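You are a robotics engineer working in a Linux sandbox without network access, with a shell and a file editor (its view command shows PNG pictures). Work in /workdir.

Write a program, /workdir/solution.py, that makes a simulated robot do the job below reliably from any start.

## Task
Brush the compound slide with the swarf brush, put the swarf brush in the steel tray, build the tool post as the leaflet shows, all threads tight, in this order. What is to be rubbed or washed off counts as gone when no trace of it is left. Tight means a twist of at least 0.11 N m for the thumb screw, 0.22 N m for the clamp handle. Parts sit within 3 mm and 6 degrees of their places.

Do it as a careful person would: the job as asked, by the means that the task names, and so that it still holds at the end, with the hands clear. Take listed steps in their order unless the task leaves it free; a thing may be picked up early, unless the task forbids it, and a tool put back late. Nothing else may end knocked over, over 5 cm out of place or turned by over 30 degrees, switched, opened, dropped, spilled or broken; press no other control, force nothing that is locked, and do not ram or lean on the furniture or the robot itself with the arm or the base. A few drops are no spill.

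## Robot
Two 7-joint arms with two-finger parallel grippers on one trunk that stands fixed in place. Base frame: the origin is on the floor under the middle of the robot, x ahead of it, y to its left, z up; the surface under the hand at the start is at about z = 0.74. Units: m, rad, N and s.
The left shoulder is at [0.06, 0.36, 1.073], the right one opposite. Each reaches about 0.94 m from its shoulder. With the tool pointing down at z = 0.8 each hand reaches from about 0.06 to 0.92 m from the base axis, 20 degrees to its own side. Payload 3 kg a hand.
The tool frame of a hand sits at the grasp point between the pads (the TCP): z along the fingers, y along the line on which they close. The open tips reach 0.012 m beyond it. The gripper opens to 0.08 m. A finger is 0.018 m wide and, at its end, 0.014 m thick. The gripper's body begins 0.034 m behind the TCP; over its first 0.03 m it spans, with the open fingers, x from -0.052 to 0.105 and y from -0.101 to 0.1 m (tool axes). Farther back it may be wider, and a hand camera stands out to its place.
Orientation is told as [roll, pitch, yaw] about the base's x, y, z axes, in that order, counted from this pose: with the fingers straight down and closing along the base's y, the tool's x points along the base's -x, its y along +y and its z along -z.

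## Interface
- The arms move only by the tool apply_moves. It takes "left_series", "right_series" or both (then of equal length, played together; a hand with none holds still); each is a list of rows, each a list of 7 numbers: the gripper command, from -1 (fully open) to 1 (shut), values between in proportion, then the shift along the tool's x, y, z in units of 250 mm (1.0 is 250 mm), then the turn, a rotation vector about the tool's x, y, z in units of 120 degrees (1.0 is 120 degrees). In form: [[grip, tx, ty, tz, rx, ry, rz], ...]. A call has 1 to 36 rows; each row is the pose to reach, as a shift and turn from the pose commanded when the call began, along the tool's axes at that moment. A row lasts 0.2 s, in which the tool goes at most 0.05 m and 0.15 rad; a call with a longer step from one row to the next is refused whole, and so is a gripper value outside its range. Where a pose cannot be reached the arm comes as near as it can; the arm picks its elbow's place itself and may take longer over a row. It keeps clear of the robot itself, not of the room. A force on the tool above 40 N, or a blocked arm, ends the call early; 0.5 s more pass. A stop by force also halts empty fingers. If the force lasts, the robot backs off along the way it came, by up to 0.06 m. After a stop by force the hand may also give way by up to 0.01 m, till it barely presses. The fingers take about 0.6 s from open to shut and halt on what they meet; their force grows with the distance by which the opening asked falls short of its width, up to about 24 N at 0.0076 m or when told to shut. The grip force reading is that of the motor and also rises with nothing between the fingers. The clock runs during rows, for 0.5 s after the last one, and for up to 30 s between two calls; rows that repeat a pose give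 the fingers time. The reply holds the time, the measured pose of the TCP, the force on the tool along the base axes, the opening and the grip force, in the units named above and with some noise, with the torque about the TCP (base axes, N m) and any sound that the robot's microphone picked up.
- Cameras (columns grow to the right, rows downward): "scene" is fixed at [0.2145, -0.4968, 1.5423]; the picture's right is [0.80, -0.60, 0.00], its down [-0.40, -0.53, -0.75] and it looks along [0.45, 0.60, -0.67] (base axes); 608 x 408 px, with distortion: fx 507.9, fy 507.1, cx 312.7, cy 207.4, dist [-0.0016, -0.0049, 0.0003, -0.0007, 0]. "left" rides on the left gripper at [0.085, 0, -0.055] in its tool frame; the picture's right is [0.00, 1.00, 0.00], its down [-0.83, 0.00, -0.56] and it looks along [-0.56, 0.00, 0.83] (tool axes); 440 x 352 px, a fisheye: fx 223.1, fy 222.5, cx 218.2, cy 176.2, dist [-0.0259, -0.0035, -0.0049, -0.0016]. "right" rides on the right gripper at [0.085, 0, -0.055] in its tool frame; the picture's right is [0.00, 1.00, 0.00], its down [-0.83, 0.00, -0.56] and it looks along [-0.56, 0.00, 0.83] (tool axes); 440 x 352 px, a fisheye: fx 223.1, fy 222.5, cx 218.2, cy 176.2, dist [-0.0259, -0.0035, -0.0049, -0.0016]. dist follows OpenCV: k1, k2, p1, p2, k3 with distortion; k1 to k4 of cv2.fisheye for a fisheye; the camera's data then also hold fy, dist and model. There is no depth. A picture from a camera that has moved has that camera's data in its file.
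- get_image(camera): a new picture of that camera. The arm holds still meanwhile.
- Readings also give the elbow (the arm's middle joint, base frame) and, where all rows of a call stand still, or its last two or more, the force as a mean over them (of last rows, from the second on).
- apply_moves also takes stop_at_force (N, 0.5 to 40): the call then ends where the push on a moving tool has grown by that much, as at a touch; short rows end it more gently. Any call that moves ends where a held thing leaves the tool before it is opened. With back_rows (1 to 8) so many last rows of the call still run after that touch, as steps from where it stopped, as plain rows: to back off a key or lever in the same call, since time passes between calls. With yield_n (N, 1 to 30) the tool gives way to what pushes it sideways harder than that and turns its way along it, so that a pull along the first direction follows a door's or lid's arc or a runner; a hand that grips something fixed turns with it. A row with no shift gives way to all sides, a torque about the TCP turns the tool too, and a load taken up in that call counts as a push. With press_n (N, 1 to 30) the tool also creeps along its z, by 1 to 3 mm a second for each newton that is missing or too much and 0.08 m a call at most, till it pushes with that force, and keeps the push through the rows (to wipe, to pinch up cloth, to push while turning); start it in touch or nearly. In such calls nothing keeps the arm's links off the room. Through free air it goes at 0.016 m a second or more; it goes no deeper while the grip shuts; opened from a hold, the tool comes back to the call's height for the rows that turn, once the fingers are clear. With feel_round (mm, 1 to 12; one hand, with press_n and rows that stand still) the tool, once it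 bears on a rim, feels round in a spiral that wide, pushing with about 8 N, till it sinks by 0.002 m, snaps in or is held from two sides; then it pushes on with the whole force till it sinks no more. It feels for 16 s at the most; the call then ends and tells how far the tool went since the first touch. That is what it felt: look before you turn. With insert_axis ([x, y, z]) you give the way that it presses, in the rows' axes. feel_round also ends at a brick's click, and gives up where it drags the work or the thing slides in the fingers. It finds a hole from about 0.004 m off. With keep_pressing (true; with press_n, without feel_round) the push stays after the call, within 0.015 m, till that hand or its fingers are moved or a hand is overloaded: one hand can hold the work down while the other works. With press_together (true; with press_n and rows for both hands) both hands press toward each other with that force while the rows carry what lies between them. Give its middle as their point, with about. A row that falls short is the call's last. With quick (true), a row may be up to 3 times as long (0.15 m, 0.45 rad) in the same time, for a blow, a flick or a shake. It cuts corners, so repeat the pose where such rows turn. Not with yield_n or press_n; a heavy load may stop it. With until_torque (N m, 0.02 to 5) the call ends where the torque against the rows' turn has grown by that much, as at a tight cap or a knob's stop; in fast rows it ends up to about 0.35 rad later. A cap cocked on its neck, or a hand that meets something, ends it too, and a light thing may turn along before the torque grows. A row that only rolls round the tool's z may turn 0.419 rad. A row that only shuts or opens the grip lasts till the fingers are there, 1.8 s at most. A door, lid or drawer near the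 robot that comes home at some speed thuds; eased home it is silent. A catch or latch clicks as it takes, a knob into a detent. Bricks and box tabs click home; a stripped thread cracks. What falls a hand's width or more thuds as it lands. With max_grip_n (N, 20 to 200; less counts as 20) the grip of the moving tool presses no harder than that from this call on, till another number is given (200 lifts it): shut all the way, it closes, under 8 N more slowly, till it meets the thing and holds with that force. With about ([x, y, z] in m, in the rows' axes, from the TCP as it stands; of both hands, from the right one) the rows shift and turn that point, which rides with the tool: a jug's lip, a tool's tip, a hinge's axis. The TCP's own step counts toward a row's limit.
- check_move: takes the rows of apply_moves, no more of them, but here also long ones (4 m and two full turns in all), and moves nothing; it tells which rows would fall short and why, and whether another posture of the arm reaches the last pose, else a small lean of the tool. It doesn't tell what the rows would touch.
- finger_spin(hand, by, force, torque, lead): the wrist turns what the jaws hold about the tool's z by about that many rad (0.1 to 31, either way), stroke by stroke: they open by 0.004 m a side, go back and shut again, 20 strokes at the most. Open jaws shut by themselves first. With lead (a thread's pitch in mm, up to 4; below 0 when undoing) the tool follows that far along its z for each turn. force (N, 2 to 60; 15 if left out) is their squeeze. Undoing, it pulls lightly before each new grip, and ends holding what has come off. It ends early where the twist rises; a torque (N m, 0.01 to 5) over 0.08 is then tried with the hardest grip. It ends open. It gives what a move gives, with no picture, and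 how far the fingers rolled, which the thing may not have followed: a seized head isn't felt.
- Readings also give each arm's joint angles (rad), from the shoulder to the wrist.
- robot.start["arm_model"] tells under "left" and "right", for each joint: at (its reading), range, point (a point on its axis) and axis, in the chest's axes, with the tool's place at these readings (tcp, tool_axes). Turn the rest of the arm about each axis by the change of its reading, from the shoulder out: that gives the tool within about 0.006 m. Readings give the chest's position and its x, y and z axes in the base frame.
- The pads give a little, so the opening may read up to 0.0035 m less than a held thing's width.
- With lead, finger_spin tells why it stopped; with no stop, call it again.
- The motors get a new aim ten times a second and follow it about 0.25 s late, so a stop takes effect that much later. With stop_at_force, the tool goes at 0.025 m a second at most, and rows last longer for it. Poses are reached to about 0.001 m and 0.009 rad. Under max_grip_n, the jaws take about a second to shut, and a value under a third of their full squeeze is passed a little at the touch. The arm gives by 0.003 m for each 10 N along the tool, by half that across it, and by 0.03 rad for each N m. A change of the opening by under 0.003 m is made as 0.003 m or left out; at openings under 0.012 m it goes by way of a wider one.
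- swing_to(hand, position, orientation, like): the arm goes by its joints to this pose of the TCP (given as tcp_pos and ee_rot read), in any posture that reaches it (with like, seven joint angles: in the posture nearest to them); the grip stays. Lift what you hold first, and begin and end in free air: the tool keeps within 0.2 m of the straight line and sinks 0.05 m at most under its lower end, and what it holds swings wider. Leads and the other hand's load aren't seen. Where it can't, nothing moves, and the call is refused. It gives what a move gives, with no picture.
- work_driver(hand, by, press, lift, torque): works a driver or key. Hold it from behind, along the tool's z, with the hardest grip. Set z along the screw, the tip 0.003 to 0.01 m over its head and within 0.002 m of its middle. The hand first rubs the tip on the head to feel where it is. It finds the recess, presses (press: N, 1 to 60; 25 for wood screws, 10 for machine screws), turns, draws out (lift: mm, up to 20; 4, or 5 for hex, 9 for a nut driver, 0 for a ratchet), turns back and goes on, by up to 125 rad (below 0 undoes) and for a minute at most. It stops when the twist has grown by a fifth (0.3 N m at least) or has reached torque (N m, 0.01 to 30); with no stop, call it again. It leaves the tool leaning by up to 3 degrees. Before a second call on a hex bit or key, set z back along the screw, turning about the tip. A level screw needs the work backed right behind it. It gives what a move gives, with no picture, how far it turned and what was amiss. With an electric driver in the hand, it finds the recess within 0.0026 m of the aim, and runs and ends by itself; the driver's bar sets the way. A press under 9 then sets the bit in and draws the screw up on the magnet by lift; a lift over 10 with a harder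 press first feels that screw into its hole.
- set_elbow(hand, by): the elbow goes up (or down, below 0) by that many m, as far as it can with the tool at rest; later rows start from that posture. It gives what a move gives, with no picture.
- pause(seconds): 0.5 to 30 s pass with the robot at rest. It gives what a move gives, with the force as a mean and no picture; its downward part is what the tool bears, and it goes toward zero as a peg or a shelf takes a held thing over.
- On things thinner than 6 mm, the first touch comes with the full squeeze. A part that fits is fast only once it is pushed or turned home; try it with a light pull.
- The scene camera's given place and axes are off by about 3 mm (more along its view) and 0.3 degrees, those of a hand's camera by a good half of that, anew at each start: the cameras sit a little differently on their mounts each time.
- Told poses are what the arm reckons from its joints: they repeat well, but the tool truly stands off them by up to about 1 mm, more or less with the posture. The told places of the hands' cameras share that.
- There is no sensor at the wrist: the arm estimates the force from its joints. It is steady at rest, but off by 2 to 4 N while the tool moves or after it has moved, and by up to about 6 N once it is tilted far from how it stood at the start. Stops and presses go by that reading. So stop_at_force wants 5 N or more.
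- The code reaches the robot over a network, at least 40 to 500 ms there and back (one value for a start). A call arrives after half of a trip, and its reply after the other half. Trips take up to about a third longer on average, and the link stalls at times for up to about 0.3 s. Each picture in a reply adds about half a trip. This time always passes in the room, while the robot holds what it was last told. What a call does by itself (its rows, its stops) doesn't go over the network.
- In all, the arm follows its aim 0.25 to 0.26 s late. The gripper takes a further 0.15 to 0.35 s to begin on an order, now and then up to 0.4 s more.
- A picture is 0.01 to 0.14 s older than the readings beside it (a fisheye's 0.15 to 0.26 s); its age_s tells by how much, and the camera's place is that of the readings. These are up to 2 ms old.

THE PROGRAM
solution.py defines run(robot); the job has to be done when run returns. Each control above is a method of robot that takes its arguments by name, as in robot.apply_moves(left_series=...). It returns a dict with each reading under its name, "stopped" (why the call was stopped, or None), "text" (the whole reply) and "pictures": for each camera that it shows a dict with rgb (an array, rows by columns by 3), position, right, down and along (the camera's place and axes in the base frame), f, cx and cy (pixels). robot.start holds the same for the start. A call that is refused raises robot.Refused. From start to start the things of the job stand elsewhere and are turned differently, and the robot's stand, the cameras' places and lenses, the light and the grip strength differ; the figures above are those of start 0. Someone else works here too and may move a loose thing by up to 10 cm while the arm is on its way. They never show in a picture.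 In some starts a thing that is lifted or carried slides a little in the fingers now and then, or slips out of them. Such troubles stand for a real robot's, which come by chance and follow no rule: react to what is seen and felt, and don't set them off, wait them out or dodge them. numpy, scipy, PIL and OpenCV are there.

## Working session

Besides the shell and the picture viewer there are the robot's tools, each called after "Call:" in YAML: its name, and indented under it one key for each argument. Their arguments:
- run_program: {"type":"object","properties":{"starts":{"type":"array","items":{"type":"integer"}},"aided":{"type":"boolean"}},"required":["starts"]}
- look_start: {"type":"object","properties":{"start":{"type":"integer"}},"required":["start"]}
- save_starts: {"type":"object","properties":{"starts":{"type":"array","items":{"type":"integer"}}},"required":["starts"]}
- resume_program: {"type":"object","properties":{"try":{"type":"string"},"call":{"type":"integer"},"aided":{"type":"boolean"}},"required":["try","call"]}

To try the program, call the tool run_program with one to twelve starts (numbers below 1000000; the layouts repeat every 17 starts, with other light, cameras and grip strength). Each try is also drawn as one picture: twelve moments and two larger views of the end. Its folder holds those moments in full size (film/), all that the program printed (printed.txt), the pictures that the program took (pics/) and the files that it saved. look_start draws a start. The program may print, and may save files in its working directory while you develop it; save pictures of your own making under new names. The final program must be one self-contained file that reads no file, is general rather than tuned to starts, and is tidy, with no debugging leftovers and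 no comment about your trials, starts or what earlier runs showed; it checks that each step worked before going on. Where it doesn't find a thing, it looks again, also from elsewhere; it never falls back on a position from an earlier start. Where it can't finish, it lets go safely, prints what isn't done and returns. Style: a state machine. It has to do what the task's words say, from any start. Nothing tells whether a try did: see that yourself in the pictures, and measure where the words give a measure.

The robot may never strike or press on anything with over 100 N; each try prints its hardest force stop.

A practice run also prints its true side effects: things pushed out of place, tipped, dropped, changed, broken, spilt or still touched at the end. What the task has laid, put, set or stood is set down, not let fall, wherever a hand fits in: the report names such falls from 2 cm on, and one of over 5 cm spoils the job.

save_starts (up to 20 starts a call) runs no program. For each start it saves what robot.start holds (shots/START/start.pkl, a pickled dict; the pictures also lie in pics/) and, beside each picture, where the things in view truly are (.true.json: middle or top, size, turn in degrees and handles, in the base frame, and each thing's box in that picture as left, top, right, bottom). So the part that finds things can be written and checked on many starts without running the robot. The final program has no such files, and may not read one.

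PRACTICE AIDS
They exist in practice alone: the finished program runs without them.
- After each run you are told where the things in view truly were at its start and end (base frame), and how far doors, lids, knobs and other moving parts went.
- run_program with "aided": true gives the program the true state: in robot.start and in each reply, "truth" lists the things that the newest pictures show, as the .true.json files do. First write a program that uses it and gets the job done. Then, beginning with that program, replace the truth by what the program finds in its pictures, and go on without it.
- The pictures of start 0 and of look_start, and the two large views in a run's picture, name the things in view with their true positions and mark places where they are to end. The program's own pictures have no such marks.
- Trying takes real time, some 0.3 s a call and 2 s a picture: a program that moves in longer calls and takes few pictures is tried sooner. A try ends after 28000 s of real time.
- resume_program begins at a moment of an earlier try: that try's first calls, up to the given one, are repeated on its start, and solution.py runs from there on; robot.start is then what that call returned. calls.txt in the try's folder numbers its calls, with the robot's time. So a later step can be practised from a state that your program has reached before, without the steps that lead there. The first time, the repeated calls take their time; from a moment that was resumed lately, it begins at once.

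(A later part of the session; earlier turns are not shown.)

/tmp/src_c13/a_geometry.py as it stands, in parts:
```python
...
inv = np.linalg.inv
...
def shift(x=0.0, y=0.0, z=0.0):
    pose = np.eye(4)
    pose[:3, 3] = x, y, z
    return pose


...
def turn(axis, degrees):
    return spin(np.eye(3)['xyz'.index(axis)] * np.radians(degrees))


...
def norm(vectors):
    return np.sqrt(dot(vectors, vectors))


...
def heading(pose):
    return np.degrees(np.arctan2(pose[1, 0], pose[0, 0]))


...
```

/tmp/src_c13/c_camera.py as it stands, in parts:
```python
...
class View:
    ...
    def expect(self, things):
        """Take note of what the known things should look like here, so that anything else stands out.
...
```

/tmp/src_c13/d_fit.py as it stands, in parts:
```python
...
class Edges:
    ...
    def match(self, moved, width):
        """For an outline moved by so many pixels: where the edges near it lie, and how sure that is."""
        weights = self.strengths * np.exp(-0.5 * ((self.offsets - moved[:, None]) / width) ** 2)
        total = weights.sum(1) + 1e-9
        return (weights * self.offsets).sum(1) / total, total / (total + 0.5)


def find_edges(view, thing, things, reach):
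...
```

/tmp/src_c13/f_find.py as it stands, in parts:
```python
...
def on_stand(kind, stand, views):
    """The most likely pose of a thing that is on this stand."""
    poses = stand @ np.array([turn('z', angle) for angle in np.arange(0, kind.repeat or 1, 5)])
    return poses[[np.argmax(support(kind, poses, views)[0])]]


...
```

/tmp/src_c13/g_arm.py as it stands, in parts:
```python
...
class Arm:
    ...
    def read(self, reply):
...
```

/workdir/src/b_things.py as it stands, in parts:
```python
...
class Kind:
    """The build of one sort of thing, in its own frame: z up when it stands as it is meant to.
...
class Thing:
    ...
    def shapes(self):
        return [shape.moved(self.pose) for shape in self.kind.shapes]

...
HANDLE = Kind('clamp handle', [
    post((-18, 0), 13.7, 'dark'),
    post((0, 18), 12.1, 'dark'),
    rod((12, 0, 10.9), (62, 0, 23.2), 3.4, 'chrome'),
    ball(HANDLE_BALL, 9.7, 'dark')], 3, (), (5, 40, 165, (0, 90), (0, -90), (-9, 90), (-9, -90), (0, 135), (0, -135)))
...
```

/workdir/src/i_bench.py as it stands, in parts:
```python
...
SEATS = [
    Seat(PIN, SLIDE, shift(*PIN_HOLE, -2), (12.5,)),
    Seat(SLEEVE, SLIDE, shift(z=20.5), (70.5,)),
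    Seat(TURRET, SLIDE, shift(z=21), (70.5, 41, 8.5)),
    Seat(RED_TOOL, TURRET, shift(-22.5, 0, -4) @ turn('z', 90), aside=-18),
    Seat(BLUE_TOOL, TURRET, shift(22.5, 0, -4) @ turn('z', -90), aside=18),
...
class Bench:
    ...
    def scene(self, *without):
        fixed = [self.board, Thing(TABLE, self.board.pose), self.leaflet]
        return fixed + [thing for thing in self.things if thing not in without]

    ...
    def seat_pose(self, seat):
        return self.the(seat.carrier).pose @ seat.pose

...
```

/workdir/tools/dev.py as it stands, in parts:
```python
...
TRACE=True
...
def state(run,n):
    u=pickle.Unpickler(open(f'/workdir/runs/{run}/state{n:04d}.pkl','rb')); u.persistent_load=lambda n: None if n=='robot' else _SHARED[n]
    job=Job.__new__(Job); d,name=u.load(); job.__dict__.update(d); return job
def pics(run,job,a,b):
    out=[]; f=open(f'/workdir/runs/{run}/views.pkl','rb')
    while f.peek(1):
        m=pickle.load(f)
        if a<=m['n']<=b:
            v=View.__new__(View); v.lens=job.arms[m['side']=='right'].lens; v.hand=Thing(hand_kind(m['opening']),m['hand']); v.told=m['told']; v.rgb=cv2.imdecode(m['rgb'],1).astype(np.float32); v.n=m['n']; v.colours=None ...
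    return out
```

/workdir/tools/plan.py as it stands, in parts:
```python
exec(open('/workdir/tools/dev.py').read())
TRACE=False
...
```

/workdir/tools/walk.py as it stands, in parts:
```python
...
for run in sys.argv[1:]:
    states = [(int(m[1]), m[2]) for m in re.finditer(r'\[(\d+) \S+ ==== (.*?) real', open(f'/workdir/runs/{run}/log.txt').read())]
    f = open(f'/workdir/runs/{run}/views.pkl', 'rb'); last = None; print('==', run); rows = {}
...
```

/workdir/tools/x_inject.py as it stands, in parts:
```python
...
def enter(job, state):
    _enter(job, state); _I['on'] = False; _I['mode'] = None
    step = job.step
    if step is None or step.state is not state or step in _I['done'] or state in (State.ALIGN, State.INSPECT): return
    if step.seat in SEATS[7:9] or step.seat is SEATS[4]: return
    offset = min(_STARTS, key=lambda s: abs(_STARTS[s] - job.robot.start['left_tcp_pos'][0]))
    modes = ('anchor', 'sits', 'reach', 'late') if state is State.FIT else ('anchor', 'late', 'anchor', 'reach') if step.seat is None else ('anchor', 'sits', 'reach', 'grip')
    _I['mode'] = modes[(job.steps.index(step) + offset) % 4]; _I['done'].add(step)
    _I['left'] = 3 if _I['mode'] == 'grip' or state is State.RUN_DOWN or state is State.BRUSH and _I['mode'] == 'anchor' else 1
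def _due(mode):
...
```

```bash
cd /workdir; cat tools/dev.py; grep -n "def on_stand" -A22 src/f*; grep -n "def support" -A28 src/f*; grep -n "def coloured" -A25 src/*.py | cut -d- -f3-; cat src/e*
```

```text
import sys,glob,pickle,json,time,os
exec(''.join(open(f).read() for f in sorted(glob.glob('/workdir/src/[a-y]_*.py'))))
np.set_printoptions(precision=2,suppress=True,linewidth=170)
def grid(ims,n):
    ims=list(ims); h=max(i.shape[0] for i in ims); w=max(i.shape[1] for i in ims)
    ims=[np.pad(i,((0,h-i.shape[0]),(0,w-i.shape[1]),(0,0))) for i in ims]
    while len(ims)%n: ims.append(ims[0]*0)
    return np.vstack([np.hstack(ims[i:i+n]) for i in range(0,len(ims),n)])
def save(im,name='a'): cv2.imwrite(f'/workdir/view/{name}.png',np.ascontiguousarray(np.clip(im,0,255).astype(np.uint8)[:,:,::-1]))
CAM=np.eye(4); CAM[:3,3]=85,0,-55; _a=np.radians(34.2); CAM[:3,:3]=np.array([[0,1,0],[-np.cos(_a),0,-np.sin(_a)],[-np.sin(_a),0,np.cos(_a)]]).T
def mkview(p,lens,opening=80):
    v=View(p,lens,None); v.hand=Thing(hand_kind(opening),v.told@inv(CAM)); v.raw=p['rgb']; return v
def loadpic(f):
    p=json.load(open(f.replace('.png','.json'))); p['rgb']=cv2.imread(f)[:,:,::-1].copy(); return p
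def survey(L):
    yc,d=pickle.load(open(f'/workdir/data/L{L}.pkl','rb'))
    lenses={s:Lens(p) for s,p,t in d[:2]}
    truth={}
    for s,p,t in d:
        for x in (t['things'] if isinstance(t,dict) else t):
            if 'centre' in x: truth[(x['name'],tuple(np.round(x['centre'],2)))]=x
    return yc*1000,lenses,[mkview(p,lenses[s]) for s,p,t in d],list(truth.values())
def overlay(v,things,scene=None,centre=None,half=40,scale=4,edges=False):
    scene=things if scene is None else scene
    if centre is None: x0,y0,w,h=0,0,440,352
    else:
        c=v.project(np.array(centre,float)); x0,y0=int(c[0])-half,int(c[1])-half; w=h=2*half
    M=np.array([[scale,0,-x0*scale+scale/2-.5],[0,scale,-y0*scale+scale/2-.5]],float)
    im=cv2.warpAffine(getattr(v,'raw',v.rgb).astype(np.uint8),M,(int(w*scale),int(h*scale)),flags=cv2.INTER_CUBIC)
    for t in things:
        if t is v.hand:
            P=np.concatenate([s.creases(2)[:,0] for s in t.shapes()])
        else: P=find_edges(v,t,scene,2).points
        for u in v.project(P)@M[:,:2].T+M[:,2]: cv2.circle(im,(int(u[0]*8),int(u[1]*8)),8 if scale>2 else 4,(0,255,255),-1,cv2.LINE_AA,3)
    return im
from scipy.spatial import cKDTree
def shapefit(build,p,cases,reach=3,sigma=1.5,pose_slack=None):
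    """one GN step on the dict of params p; cases = [(thing, views, scene)]; poses are marginalised"""
    names=list(p); K=build(p); Ks=[build({**p,n:p[n]+1e-3}) for n in names]
    H=np.eye(len(names))/sigma**2; b=np.zeros(len(names))
    for thing,views,scene in cases:
        thing.kind=K; A=[];E=[]
        for v in views:
            e=find_edges(v,thing,scene,reach)
            if not len(e.points): continue
            o=thing.outline(v.eye)[:,0]; idx=cKDTree(o).query(e.points)[1]; J=[]
            for k in Ks:
                o2=Thing(k,thing.pose).outline(v.eye)[:,0]
                J.append(np.sum((o2-o)[idx]*e.slopes,1)/1e-3 if len(o2)==len(o) else np.zeros(len(idx)))
            J=np.array(J).T; J[np.abs(J)>20]=0
            A.append(np.c_[J,e.slopes,np.cross(e.points-thing.place,e.slopes)]); E.append(e)
        if not A: continue
        A=np.concatenate(A); e=Edges(*(np.concatenate([getattr(x,n) for x in E]) for n in Edges.__annotations__))
        t,s=e.match(np.zeros(len(A)),reach*0.45); W=A.T*s/4; h=W@A; g=W@t; n=len(names)
        h[n:,n:]+=np.diag(1/(LEVEL if pose_slack is None else pose_slack)**2); S=h[:n,n:]@inv(h[n:,n:]); H+=h[:n,:n]-S@h[n:,:n]; b+=g[:n]-S@g[n:]
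    d=np.linalg.solve(H,b); return {n:p[n]+x for n,x in zip(names,d)},np.sqrt(np.diag(inv(H)))
def show(p): print({k:round(float(v),1) for k,v in p.items()})
def staged(L):
    yc,lenses,views,truth=survey(L)
    slide=Thing(SLIDE,shift(770,yc+20,781)@turn('z',90) if L!=6 else shift(834,yc+17,781)@turn('z',35))
    oth=[Thing(TRAY,shift(745,yc+322,755)),Thing(BRUSH,shift(660,yc+155,768)@turn('z',-90)),Thing(BLUE_TOOL,shift(780,yc+232,768)),Thing(RED_TOOL,shift(785,yc-200,768)@turn('z',180)),Thing(WASHER,shift(660,yc-258,764))]
    if L not in(7,11,13,15): oth.append(Thing(HANDLE,shift(767,yc-275,773)))
    board=Thing(BOARD,shift(745,yc,755))
    fit({board:LEVEL,slide:LEVEL,**{l:MOUNT*1.5 for l in lenses.values()}},views,oth,(8,5,3,2))
    return yc,lenses,views,truth,board,slide,oth
NAMES={'steel tray':'tray','blue turning tool':'blue tool','red turning tool':'red tool'}
MID={'thumb screw':(0,0,-15),'compound slide':(-60,0,22.3),'tray':(0,0,9),'swarf brush':(-30,0,0),'blue tool':(3,0,0),'red tool':(3,0,0),'clamp handle':(33,0,9)}
def compare(t,truth):
    c=point_in(t.pose,MID.get(t.kind.name,(0,0,0))); best=None
    for x in truth:
        if NAMES.get(x['name'],x['name'])==t.kind.name and 'centre' in x:
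            e=c-np.array(x['centre'])*1000
            if best is None or norm(e)<norm(best[0]): best=(e,angle_between(t.pose[:3,2],UP)-x['tilt'],x)
    return best

def overview(L):
    s=pickle.load(open(f'/workdir/shots/{L}/start.pkl','rb'))
    vs=[mkview(s['pictures'][k],Lens(s['pictures'][k])) for k in('left','right')]
    pose,c=best_rectangle(vs,(1,1,-2),block((-140,140),(-360,285),(-15,0),'board'),spread_over(range(600,900,14),range(-350,350,14),755,range(-16,17,4)))
    board=Thing(BOARD,pose); o=fit({board:LEVEL,**{v.lens:MOUNT for v in vs}},vs,[],(10,6,3))
    pose,c2=best_rectangle(vs,(0,0,1),LEAFLET.shapes[0],board.pose@spread_over(range(150,300,12),range(-300,300,12),-15,range(-20,21,4)))
    lf=Thing(LEAFLET,pose); o2=fit({lf:LEVEL*2},vs,[board],(10,6,3))
    return board,lf
KINDS={k.name:k for k in (TABLE,LEAFLET,BOARD,TRAY,SLIDE,BRUSH,PIN,SLEEVE,TURRET,RED_TOOL,BLUE_TOOL,SCREW,WASHER,COLLAR,HANDLE)}
def loaded(L):
    yc,lenses,views,truth=survey(L); ths,lp=pickle.load(open('/workdir/data/found.pkl','rb'))[L]
    for k in lp: lenses[k].pose=lp[k]
    return views,truth,[Thing(KINDS[n],p) for n,p in ths]
def near(views,c,n): 
    vs=[v for v in views if v.shows(np.array([c]),[])[0]]
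    return sorted(vs,key=lambda v:norm(v.eye-c))[:n]
def label(im,t):
    im=np.ascontiguousarray(im); cv2.putText(im,str(t),(2,14),0,0.45,(255,255,255),1); return im
def trace(*a): 
    if TRACE: print(*[np.round(x,2) if isinstance(x,(np.ndarray,float)) else x for x in a])
TRACE=True
class FakeRobot:
    def __init__(s,L): s.start=pickle.load(open(f'/workdir/shots/{L}/start.pkl','rb'))
def bench_of(L):
    views,truth,sc=loaded(L); b=Bench(sc[0],sc[2]); b.things=sc[3:]; r=FakeRobot(L)
    return b,[Arm(r,'left'),Arm(r,'right')]
def offered(*a): pass
def seen(*a): pass
def swarfed(*a): pass
def notes(t): return t
import builtins; builtins._G=globals()
_SHARED = {f'k{k.name}': k for k in globals().copy().values() if isinstance(k, Kind)} | {f's{i}': s for i, s in enumerate(SEATS)}
def state(run,n):
    u=pickle.Unpickler(open(f'/workdir/runs/{run}/state{n:04d}.pkl','rb')); u.persistent_load=lambda n: None if n=='robot' else _SHARED[n]
    job=Job.__new__(Job); d,name=u.load(); job.__dict__.update(d); return job
def pics(run,job,a,b):
    out=[]; f=open(f'/workdir/runs/{run}/views.pkl','rb')
    while f.peek(1):
        m=pickle.load(f)
        if a<=m['n']<=b:
            v=View.__new__(View); v.lens=job.arms[m['side']=='right'].lens; v.hand=Thing(hand_kind(m['opening']),m['hand']); v.told=m['told']; v.rgb=cv2.imdecode(m['rgb'],1).astype(np.float32); v.n=m['n']; v.colours=None; v.m=m; out.append(v)
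    return out
244:def on_stand(kind, stand, views):
245-    """The most likely pose of a thing that is on this stand."""
246-    poses = stand @ np.array([turn('z', angle) for angle in np.arange(0, kind.repeat or 1, 5)])
247-    return poses[[np.argmax(support(kind, poses, views)[0])]]
248-
249-
250-def search(wanted, views, scene, any_look=False, shunned=()):
251-    """Find things of the wanted kinds, as many of each as it is listed, among what the scene doesn't explain.
252-
253-    Nothing is taken for a thing where another one of its kind is already, or is among the shunned ones.
254-    """
255-    for view in views:
256-        view.expect(scene)
257-    board = scene[0]
258-    terrain = Terrain(board.place, [thing for thing in scene if not overhangs(thing, board.place[2])])
259-    bare = Terrain(board.place, [Thing(Kind('board', BOARD.shapes[:1] + TABLE.shapes), board.pose)])
260-    spots, offers = Spots(views, terrain, board), []
261-    for kind in dict.fromkeys(wanted):
262-        ground, reaches = bare if kind.radius > 130 else terrain, (14, 9, 5, 3, 2) if kind.radius > 100 else (5, 3, 2)
263-        leads = [(shape, spot) for shape in kind.shapes if shape is kind.shapes[0] or shape.form == 'ball'
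264-                 for spot in spots.best(shape, 'odd' if any_look else shape.look)]
265-        leads += [(None, board.pose @ stand) for stand in STANDS.get(kind, [])]
266-        for shape, lead in leads:
64:def support(kind, poses, views, detail=10):
65-    """For each pose: the area in mm2 that speaks for it less that against it, and the area in sight.
66-
67-    Bright steel shows as such only where it mirrors the room; where it mirrors the table it hardly stands out.
68-    """
69-    chosen = thinned(len(kind.skin[0]), int(detail * max(kind.radius, 40)))
70-    points, normals, looks = (column[chosen] for column in kind.skin)
71-    patches = norm(normals) * len(kind.skin[0]) / len(chosen)
72-    points, normals = apply(poses, points), unit(normals) @ np.swapaxes(poses[:, :3, :3], 1, 2)
73-    weights = np.array([norm(view.eye - points[0, 0]) ** -2 for view in views])
74-    gained, shown = 0, 0
75-    for view, weight in zip(views, weights / weights.sum()):
76-        back = unit(view.eye - points)
77-        facing = np.maximum(dot(normals, back), 0)
78-        pixels, dim = view.project(points), 2 * facing * normals[..., 2] < back[..., 2]
79-        areas = weight * patches * facing * (sample(view.depth, pixels) > norm(points - view.eye) - 6)
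80-        for look in np.unique(looks):
81-            here = looks == look
82-            values = sample(view.evidence(look), pixels[:, here])
83-            if look == 'chrome':
84-                values = np.where(dim[:, here], sample(view.evidence('mirror'), pixels[:, here]), values)
85-            gained = gained + (areas[:, here] * values).sum(1)
86-        shown = shown + areas.sum(1)
87-    return gained, shown
88-
89-
90-class Spots:
91-    """Places just over the table top where several views agree on a look that was not expected."""
92-
src/f_find.py:229:def coloured(thing, views):
    """The area that speaks for the thing by its colours, and what share that is of the area in sight."""
    (gained,), (shown,) = support(thing.kind, thing.pose[None], views)
    return gained, gained / (shown + 1)


def convincing(outlined, share):
    return outlined > 0.5 and share > 0 and outlined + 0.5 * share > 0.67


def overlap(first, second):
    points = np.vstack([apply(first.pose, first.kind.skin[0]), [shape.pose[:3, 3] for shape in first.shapes()]])
    return min(shape.distance(points).min() for shape in second.shapes()) < -2


def on_stand(kind, stand, views):
    """The most likely pose of a thing that is on this stand."""
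    poses = stand @ np.array([turn('z', angle) for angle in np.arange(0, kind.repeat or 1, 5)])
    return poses[[np.argmax(support(kind, poses, views)[0])]]


def search(wanted, views, scene, any_look=False, shunned=()):
    """Find things of the wanted kinds, as many of each as it is listed, among what the scene doesn't explain.

    Nothing is taken for a thing where another one of its kind is already, or is among the shunned ones.
    """


# ---------------------------------------------------------------- the gripper, in its tool frame

WIDE_OPEN = 80.0
BACK_OFF = 28
PAD_MIDDLE, PAD_HALF = np.array([0, 2.9]), np.array([8.5, 8.5])
PADS = Kind('pads', [block((-8.6, 8.6), (40.3 * side, 49.4 * side), (-6.2, 9.4), 'hand') for side in (-1, 1)], 2)
HOUSING = [block((-20.5, 20.5), (-101, 101), (-107, -34), 'hand'), block((-52, -20), (-15, 15), (-78, -45), 'hand')]
CAMERA = block((-13, 13), (-15, 15), (-28, 0), 'hand').moved(shift(85, 0, -55) @ turn('y', -34))
BODY = Kind('hand', HOUSING + [
    CAMERA, CAMERA.moved(shift(z=-BACK_OFF)), post((-125, -109), 90, 'hand'),
    block((-30, 30), (-12, 12), (-10, 0), 'hand').moved(shift(52, 0, -77) @ turn('y', -19))], 11)
BODY_POINTS = np.vstack([BODY.skin[0][BODY.skin[1][:, 2] > -1], BODY.creases[BODY.creases[:, 2:, 2].max(1) > 0.5, 0]])


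def hand_kind(opening):
    """What a hand's own camera sees of it."""
    shapes, inner = list(HOUSING), opening / 2
    for side in (-1, 1):
        slant = block((-9, 9), (-6, 6), (-15, 15), 'hand').moved(shift(0, side * (inner + 14), -14) @ turn('x', 35 * side))
        shapes += [block((-9, 9), (side * inner, side * (inner + 14)), (-9, 12.2), 'hand'), slant,
                   block((-10, 10), (side * (inner + 10), side * (inner + 27)), (-34, -24), 'hand')]
    return Kind('hand', shapes)


def finger_points(shut, opened):
    """Points round the room that the fingers need to come in along z and to go between two openings."""
    inner, outer = shut / 2 + 1, opened / 2 + 14
    profile = [(y, 12.2) for y in np.linspace(inner, outer, 5)] + [(inner, z) for z in (4, -4, -12, -23)]
    profile += [(outer + wider, z) for wider, z in ((0, 6), (0, -1), (4, -8), (9, -15), (13, -23), (13, -30))]
    points = [(x, y, z) for x in (-9, -3, 3, 9) for y, z in profile]
    points += itertools.product((-9, 9), (inner + 5, inner + 10), (6, 0, -6, -13, -21))
    return np.vstack([points, np.multiply(points, (1, -1, 1))])
```

```bash
cd /workdir; export OMP_NUM_THREADS=1 OPENBLAS_NUM_THREADS=1; cat src/d*; sed -n 1,63p src/f*
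```

```text
# ---------------------------------------------------------------- fitting models to pictures

@dataclass
class Edges:
    """Points of a thing's outline in one view, with the picture's edges found across each."""
    points: np.ndarray
    slopes: np.ndarray
    offsets: np.ndarray
    strengths: np.ndarray

    def match(self, moved, width):
        """For an outline moved by so many pixels: where the edges near it lie, and how sure that is."""
        weights = self.strengths * np.exp(-0.5 * ((self.offsets - moved[:, None]) / width) ** 2)
        total = weights.sum(1) + 1e-9
        return (weights * self.offsets).sum(1) / total, total / (total + 0.5)


def find_edges(view, thing, things, reach):
    points, tangents, first, second = thing.outline(view.eye).transpose(1, 0, 2)
    facing = np.array([dot(normal, view.eye - points) > 0 for normal in (first, second)])
    outward = unit(first + second)
    keep = facing.any(0)
    keep[keep] = view.shows((points + 0.4 * outward)[keep], things)
    points, tangents, outward = points[keep], tangents[keep], outward[keep]
    gradients = view.gradients(points)
    along = np.einsum('ni,nij->nj', tangents, gradients)
    across = unit(along[:, ::-1] * (1, -1))
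    across *= np.where(np.einsum('ni,nij,nj->n', outward, gradients, across) < 0, -1, 1)[:, None]
    steps = np.arange(-reach - 1.0, reach + 1.1, 0.5)
    lines = view.project(points)[:, None] + steps[:, None] * across[:, None]
    profile = sum(sample(view.rgb, lines + side * unit(along)[:, None]) for side in (-0.8, 0.8))
    level = profile.mean((1, 2))[:, None] + 100
    rise = norm(profile[:, 2:] - profile[:, :-2]) / level
    before, peak, after = rise[:, :-2], rise[:, 1:-1], rise[:, 2:]
    offsets = steps[2:-2] + 0.25 * np.clip((after - before) / np.maximum(2 * peak - before - after, 1e-6), -1, 1)
    strengths = (peak > before) * (peak >= after) * peak ** 2 / (peak ** 2 + 0.08 ** 2)
    strengths *= np.minimum(norm(along) / 0.5, 1)[:, None]
    return Edges(points, np.einsum('nij,nj->ni', gradients, across), offsets, strengths)


FREE = np.array([8, 8, 8, 0.3, 0.3, 0.3])
LEVEL = np.array([8, 8, 0.05, 0.001, 0.001, 0.3])
MOUNT = np.array([1.5, 1.5, 1.5, 0.005, 0.005, 0.005])


def pivoting(thing, pivot, spreads):
    """The slack of a thing that shifts along and turns about the axes of the pivot by about so much."""
    axes = pivot[:3, :3]
    steps = np.block([[axes, np.cross(axes.T, thing.place - pivot[:3, 3]).T], [0 * axes, axes]]) * spreads
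    return steps @ steps.T


def fit(slack, views, others, reaches=(5, 3, 2)):
    """Move things and lenses until outlines lie on the pictures' edges.

    slack gives for each how far it is likely off: three shifts and three turns, or a 6 x 6 covariance.
    Returns the share of the outlines that has found an edge.
    """
    movers = list(slack)
    slots = {mover: slice(6 * i, 6 * i + 6) for i, mover in enumerate(movers)}
    anchors = {mover: mover.pose if isinstance(mover, Thing) else np.eye(4) for mover in movers}
    things = [mover for mover in movers if isinstance(mover, Thing)]
    scene = things + [thing for thing in others if thing not in slack]
    stiffness = np.zeros((6 * len(movers),) * 2)
    for mover, spread in slack.items():
        stiffness[slots[mover], slots[mover]] = inv(np.diag(spread ** 2) if spread.ndim == 1 else spread)
    for reach in reaches:
        found, blocks = [], []
        for view, thing in itertools.product(views, things):
            edges = find_edges(view, thing, scene, reach)
            rows = np.zeros((len(edges.points), len(stiffness)))
            rows[:, slots[thing]] = np.c_[edges.slopes, np.cross(edges.points - thing.place, edges.slopes)]
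            if view.lens in slack:
                axes, turning = view.told[:3, :3], np.cross(edges.points - view.eye, edges.slopes)
                rows[:, slots[view.lens]] = -np.c_[edges.slopes @ axes, turning @ axes]
            found.append(edges)
            blocks.append(rows)
        edges = Edges(*(np.concatenate([getattr(e, name) for e in found]) for name in Edges.__annotations__))
        rows, step = np.concatenate(blocks), np.zeros(len(stiffness))
        if not len(rows):
            return 0.0
        strayed = np.concatenate([step_between(anchors[mover], mover.pose) for mover in movers])
        for width in np.geomspace(0.6 * reach, max(0.2 * reach, 0.6), 10):
            targets, sureness = edges.match(rows @ step, width)
            weighted = rows.T * sureness / 4
            step = np.linalg.solve(weighted @ rows + stiffness, weighted @ targets - stiffness @ strayed)
        for mover in movers:
            mover.pose = nudged(mover.pose, step[slots[mover]])
    return 1.5 * edges.match(rows @ step, 0.7)[1].mean()


# ---------------------------------------------------------------- finding things

class Terrain:
    """The height of the things' tops over each square millimetre round a middle point."""
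    HALF = np.array([350, 700])

    def __init__(self, middle, things):
        self.corner, self.level = np.round(middle[:2]) - self.HALF, middle[2]
        self.roofs = [thing for thing in things if overhangs(thing, self.level)]
        self.top = np.zeros(2 * self.HALF, np.float32)
        self.widened = {0: self.top}
        for shape in (shape for thing in things for shape in thing.shapes()):
            corners = shape.corners()[:, :2] - self.corner
            low, high = (np.clip(c, 0, 2 * self.HALF).astype(int) for c in (corners.min(0), corners.max(0) + 1))
            top = self.top[low[0]:high[0], low[1]:high[1]]
            if shape.form == 'block' and min(shape.half[:2]) > 100 and shape.pose[2, 2] > 0.9999:
                outline = cv2.convexHull(np.int32(np.round(corners - low)[:, ::-1]))
                np.maximum(top, cv2.fillConvexPoly(top * 0, outline, shape.pose[2, 3] + shape.half[2]), out=top)
            elif top.size:
                starts = np.dstack([*np.mgrid[low[0]:high[0], low[1]:high[1]], np.full(top.shape, 2000.0)])
                near, far = shape.span(starts + (*self.corner, 0), -UP)
                np.maximum(top, np.where(near < far, 2000 - near, 0), out=top)

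    def height(self, points, margin=0):
        """The highest top within the margin of each point."""
        if margin not in self.widened:
            disc = np.hypot(*np.mgrid[-margin:margin + 1, -margin:margin + 1]) <= margin + 0.3
            self.widened[margin] = cv2.dilate(self.top, disc.astype(np.uint8))
        cells = np.clip(points[..., :2] - self.corner + 0.5, 0, 2 * self.HALF - 1).astype(int)
        return self.widened[margin][cells[..., 0], cells[..., 1]]

    def covers(self, thing):
        points = apply(thing.pose, thing.kind.skin[0])
        return np.any(Terrain(thing.place, self.roofs).height(points) > points[:, 2] + 12)

    def settled(self, kind, poses):
        """The poses moved straight up or down until the thing touches."""
        solid = kind.skin[0][kind.skin[2] != 'shade']
        points = apply(poses, solid[thinned(len(solid), 250)])
        poses = poses.copy()
        poses[:, 2, 3] += (self.height(points) - points[..., 2]).max(1)
        return poses


def overhangs(thing, level):
    """Whether this is a tool so high over the board's level that other things may lie under its ends."""
    return thing.kind in TOOLS and thing.place[2] > level + 35


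def thinned(count, most):
    return np.random.default_rng(0).permutation(count)[:most]


def nearest_views(views, point, count):
    """The views that show a point best."""
    def worth(view):
        toward = point - view.eye
        return (sample(view.depth, view.project(point)) > norm(toward) - 30) * (unit(toward) @ view.pose[:3, 2]) / norm(toward)
    return sorted(views, key=worth, reverse=True)[:count]
```

```bash
cd /workdir; sed -n 55,150p src/c*
```

```text
    """The image's values at pixel places of any shape, interpolated."""
    flat = np.ascontiguousarray(pixels, np.float32).reshape(-1, 2)
    padded = np.zeros((len(flat) // 1024 + 1, 1024, 2), np.float32)
    padded.reshape(-1, 2)[:len(flat)] = flat
    values = cv2.remap(image, padded, None, cv2.INTER_LINEAR, borderValue=(outside,) * 3)
    return values.reshape(-1, *image.shape[2:])[:len(flat)].reshape(pixels.shape[:-1] + image.shape[2:])


class View:
    """One picture of a hand's camera; hand is the gripper as it stood, which hides part of the room."""

    def __init__(self, picture, lens, hand):
        self.lens, self.hand = lens, hand
        self.told = shift(*np.array(picture['position']) * 1000)
        self.told[:3, :3] = Rotation.from_matrix(np.array([picture[k] for k in ('right', 'down', 'along')]).T).as_matrix()
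        self.rgb = cv2.GaussianBlur(picture['rgb'].astype(np.float32), (0, 0), 0.6)
        self.colours = None

    @property
    def pose(self):
        return self.told @ self.lens.pose

    @property
    def eye(self):
        return self.pose[:3, 3]

    def project(self, points):
        pose = self.pose
        return self.lens.project((points - pose[:3, 3]) @ pose[:3, :3])

    def gradients(self, points):
        """How the pixel of each point moves with its x, y and z: shape (..., 3, 2)."""
        return (self.project(points[..., None, :] + 0.1 * np.eye(3)) - self.project(points)[..., None, :]) / 0.1

    def shows(self, points, things):
        """Which points lie in the picture with none of the things in front of them."""
        shown = sample(self.lens.usable.astype(np.float32), self.project(points)) > 0.99
        if not shown.any():
            return shown
        reach = norm(self.eye - points)
        ways = (self.eye - points) / reach[:, None]
        for shape in (shape for thing in [self.hand, *things] for shape in thing.shapes()):
            toward = shape.pose[:3, 3] - self.eye
            close = shown & (toward @ toward - (ways @ toward) ** 2 < shape.half @ shape.half)
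            if close.any():
                near, far = shape.span(points[close], ways[close])
                shown[close] = ~((near < far) & (far > 0) & (near < reach[close] - 20))
        return shown

    def expect(self, things):
        """Take note of what the known things should look like here, so that anything else stands out.

        The first call also finds the colour of the light, from where the board should be bare.
        """
        self.depth = np.where(self.lens.usable, 1e4, 0).astype(np.float32)
        looks = np.full(self.depth.shape, len(LOOKS))
        eye, rays = self.eye, self.lens.rays @ self.pose[:3, :3].T
        for shape in (shape for thing in [self.hand, *things] for shape in thing.shapes()):
            toward = shape.pose[:3, 3] - eye
            beside = toward @ toward - shape.half @ shape.half
            close = np.nonzero(rays @ toward > (np.sqrt(beside) if beside > 0 else -np.inf))
            near, far = shape.span(eye, rays[close])
            hit = (near < far) & (near > 0) & (near < self.depth[close])
            close = close[0][hit], close[1][hit]
            self.depth[close], looks[close] = near[hit], list(LOOKS).index(shape.look)
        where = {look: looks == i for i, look in enumerate(LOOKS)}
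        means, spreads = np.array([*LOOKS.values(), LOOKS['hand']], np.float32)[looks].transpose(2, 0, 1, 3)
        if self.colours is None:
            choices = (where['board'] & (self.depth < 450), where['board'] | where['table'], self.lens.usable)
            reference = next(pixels for pixels in choices if pixels.sum() > 3000)
            colours = np.log(self.rgb + 10) @ COLOUR_AXES
            self.colours = colours - np.median((colours - means)[reference], 0)
        off = self.colours - means
        for look, tighter in (('board', (0.8, 0.9, 0.9)), ('table', (0.8, 0.55, 0.9))):
            plain = (where[look] & (norm(off / spreads) < 3.5)).astype(np.float32)
            local = cv2.blur(off * plain[..., None], (25, 25)) / (cv2.blur(plain, (25, 25))[..., None] + 0.03)
            means[where[look]] += local[where[look]]
            spreads[where[look]] *= np.float32(tighter)
        self.expected, misfit = likelihood(self.colours, means, spreads)
        even = (ndimage.maximum_filter(looks, 4) == ndimage.minimum_filter(looks, 4)) & (looks < len(LOOKS))
        self.telling = np.float32(np.where(even, 1, 0.4) * ~where['paper'])
        self.on_table = where['table']
        shade, odd = np.clip((means - self.colours)[..., 0] / 0.3 - 0.4, -1, 0.5), np.clip(misfit / 5 - 1, -1, 1)
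        mirror = np.maximum(np.maximum(shade, 0.3 * odd), np.where(self.on_table, 0, -0.3))
        self.evidences = {look: np.float32(value * self.telling)
                          for look, value in (('shade', shade), ('odd', odd), ('mirror', mirror))}

    def evidence(self, look):
        """Per pixel, from -1 to 1: does it show this look rather than what was expected?"""
        if look not in self.evidences:
            likely, misfit = likelihood(self.colours, *np.float32(LOOKS[look]))
            value = np.clip(np.minimum((likely - self.expected) / 2.5, 1.3 - misfit / 7), -1, 1)
            if look in ('dark', 'chrome'):
                value[self.on_table] = np.maximum(value, 0.3 * self.evidences['odd'])[self.on_table]
            self.evidences[look] = np.float32(value * self.telling)
        return self.evidences[look]
```

```bash
cd /workdir; export OMP_NUM_THREADS=1 OPENBLAS_NUM_THREADS=1; cat > /tmp/lev.py <<'E'
exec(open('/workdir/tools/dev.py').read()); TRACE=False
ARM=Kind('lever',HANDLE.shapes[2:],2)
def edge_scores(seated,views,scene,step=3):
    out=[]
    for a in range(0,360,step):
        p=seated@turn('z',a); t=Thing(ARM,p); s=0
        for v in views:
            e=find_edges(v,t,scene+[Thing(HANDLE,p)],3)
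            s+=(e.match(np.zeros(len(e.points)),1.5)[1]-0.3).sum()
        out.append(s)
    return np.array(out)
for run in sys.argv[1:]:
    sts=[(int(l[1:].split()[0]),l.split()[3]) for l in open(f'/workdir/runs/{run}/log.txt') if '====' in l]
    n0=[n for n,s in sts if s=='RUN_DOWN'][0]; job=state(run,n0); b=job.bench
    vs=pics(run,job,n0,n0+(260 if run!='044_start74' else 250)); res=[]
    seat=SEATS[-1]; h=b.fitted[seat]; scene=b.scene(h); t0=time.time()
    for v in vs:
        T={x['name']:x for x in v.m['truth']}
        if 'clamp handle' not in T: continue
        x=T['clamp handle']; seated=b.seat_pose(seat); seated=shift(z=x['centre'][2]*1000-9-seated[2,3])@seated
        if norm(v.eye-seated[:3,3])>260: continue
        true=x['yaw']-heading(seated); v.expect(scene)
        c=heading(inv(seated)@on_stand(HANDLE,seated,[v])[0]); s=edge_scores(seated,[v],[]); e=3*np.argmax(s)
        res.append(f"{(c-true+180)%360-180:.0f}/{(e-true+180)%360-180:.0f}({s.max():.0f})")
    print(run,*res,f'{(time.time()-t0)/len(res):.1f}s')
E
python3 /tmp/lev.py 037_start43 037_start50 037_start51 037_start53 037_start54 042_start62 044_start59 044_start74
```

```text
037_start43 -145/3(11) -0/-0(16) 155/-27(8) -1/-1(20) -0/-0(17) -0/-0(16) -0/-0(17) -1/-1(19) -1/-0(15) -5/2(9) 110/-1(25) 170/-1(18) -135/-1(24) 0.2s
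037_start50 180/-0(15) 1/1(27) 1/1(16) 1/1(25) 1/1(17) 1/1(24) 2/-1(14) 1/1(25) -1/-3(13) -2/-0(16) 98/-0(27) 153/-0(24) -2/-0(23) 0.2s
037_start51 180/-0(17) -0/-0(25) 1/1(17) 1/1(25) 1/1(16) 1/1(25) 1/1(14) 1/1(25) -2/-1(15) -1/-2(9) 114/-2(27) -101/-2(22) 4/-2(24) 0.2s
037_start53 176/1(16) 1/1(19) 2/2(15) 2/-1(15) -2/-0(15) 3/-0(20) -2/-0(20) 4/1(21) 1/-1(14) -4/-0(15) -84/-0(29) -69/-0(22) 1/-0(21) 0.2s
037_start54 0/0(17) 0/0(16) 0/0(22) 0/0(17) 0/0(19) 0/0(19) 0/0(21) 0/0(17) 0/1(22) 0/0(14) 4/1(18) 9/1(29) 4/4(15) -1/4(16) 0.2s
042_start62 -1/-25(21) 9/-1(20) 0/0(16) -1/-1(20) 0/0(13) 5/0(20) 0/0(14) -1/-1(19) 0/0(10) 0/138(17) 0/0(19) 0/0(20) 0/138(17) 0/0(22) 0/0(22) 1/-3(17) -4/0(22) -4/-3(17) -4/0(17) 0.2s
044_start59 175/-0(19) -1/-1(24) -1/-1(15) -1/-1(22) -176/2(7) -1/29(11) -1/-1(14) 4/5(14) -1/-1(13) 109/2(8) -2/1(14) -1/-1(24) -1/2(16) -1/-1(25) 3/-0(25) -6/5(7) 1/1(24) -4/1(28) -74/1(24) 1/1(21) 1/1(27) -74/1(24) 1/1(21) 1/1(27) 16/1(24) 1/1(20) -4/1(27) 26/1(24) 1/1(21) 1/1(25) 16/1(24) 1/1(21) 1/1(26) 26/1(23) 1/1(21) 1/1(24) -74/1(24) 1/1(20) 0.2s
044_start74 -99/1(10) 1/4(18) -4/-2(13) -3/-4(6) -3/-1(10) -58/-58(0) -58/-58(0) 11/-2(10) 2/2(22) -3/-4(8) 8/3(5) -151/7(11) -1/-2(12) 150/2(11) 5/5(18) -0/-4(7) 144/-4(11) 64/-1(28) 49/-4(19) 159/-4(21) 64/-1(27) -106/-1(17) 159/-4(21) 64/-1(27) -106/-1(17) 159/-4(20) 64/-4(26) -156/-4(19) 159/-4(21) 64/-1(26) -121/-4(20) 159/-4(20) 64/-1(25) -121/-4(19) 159/-4(21) 0.2s
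```

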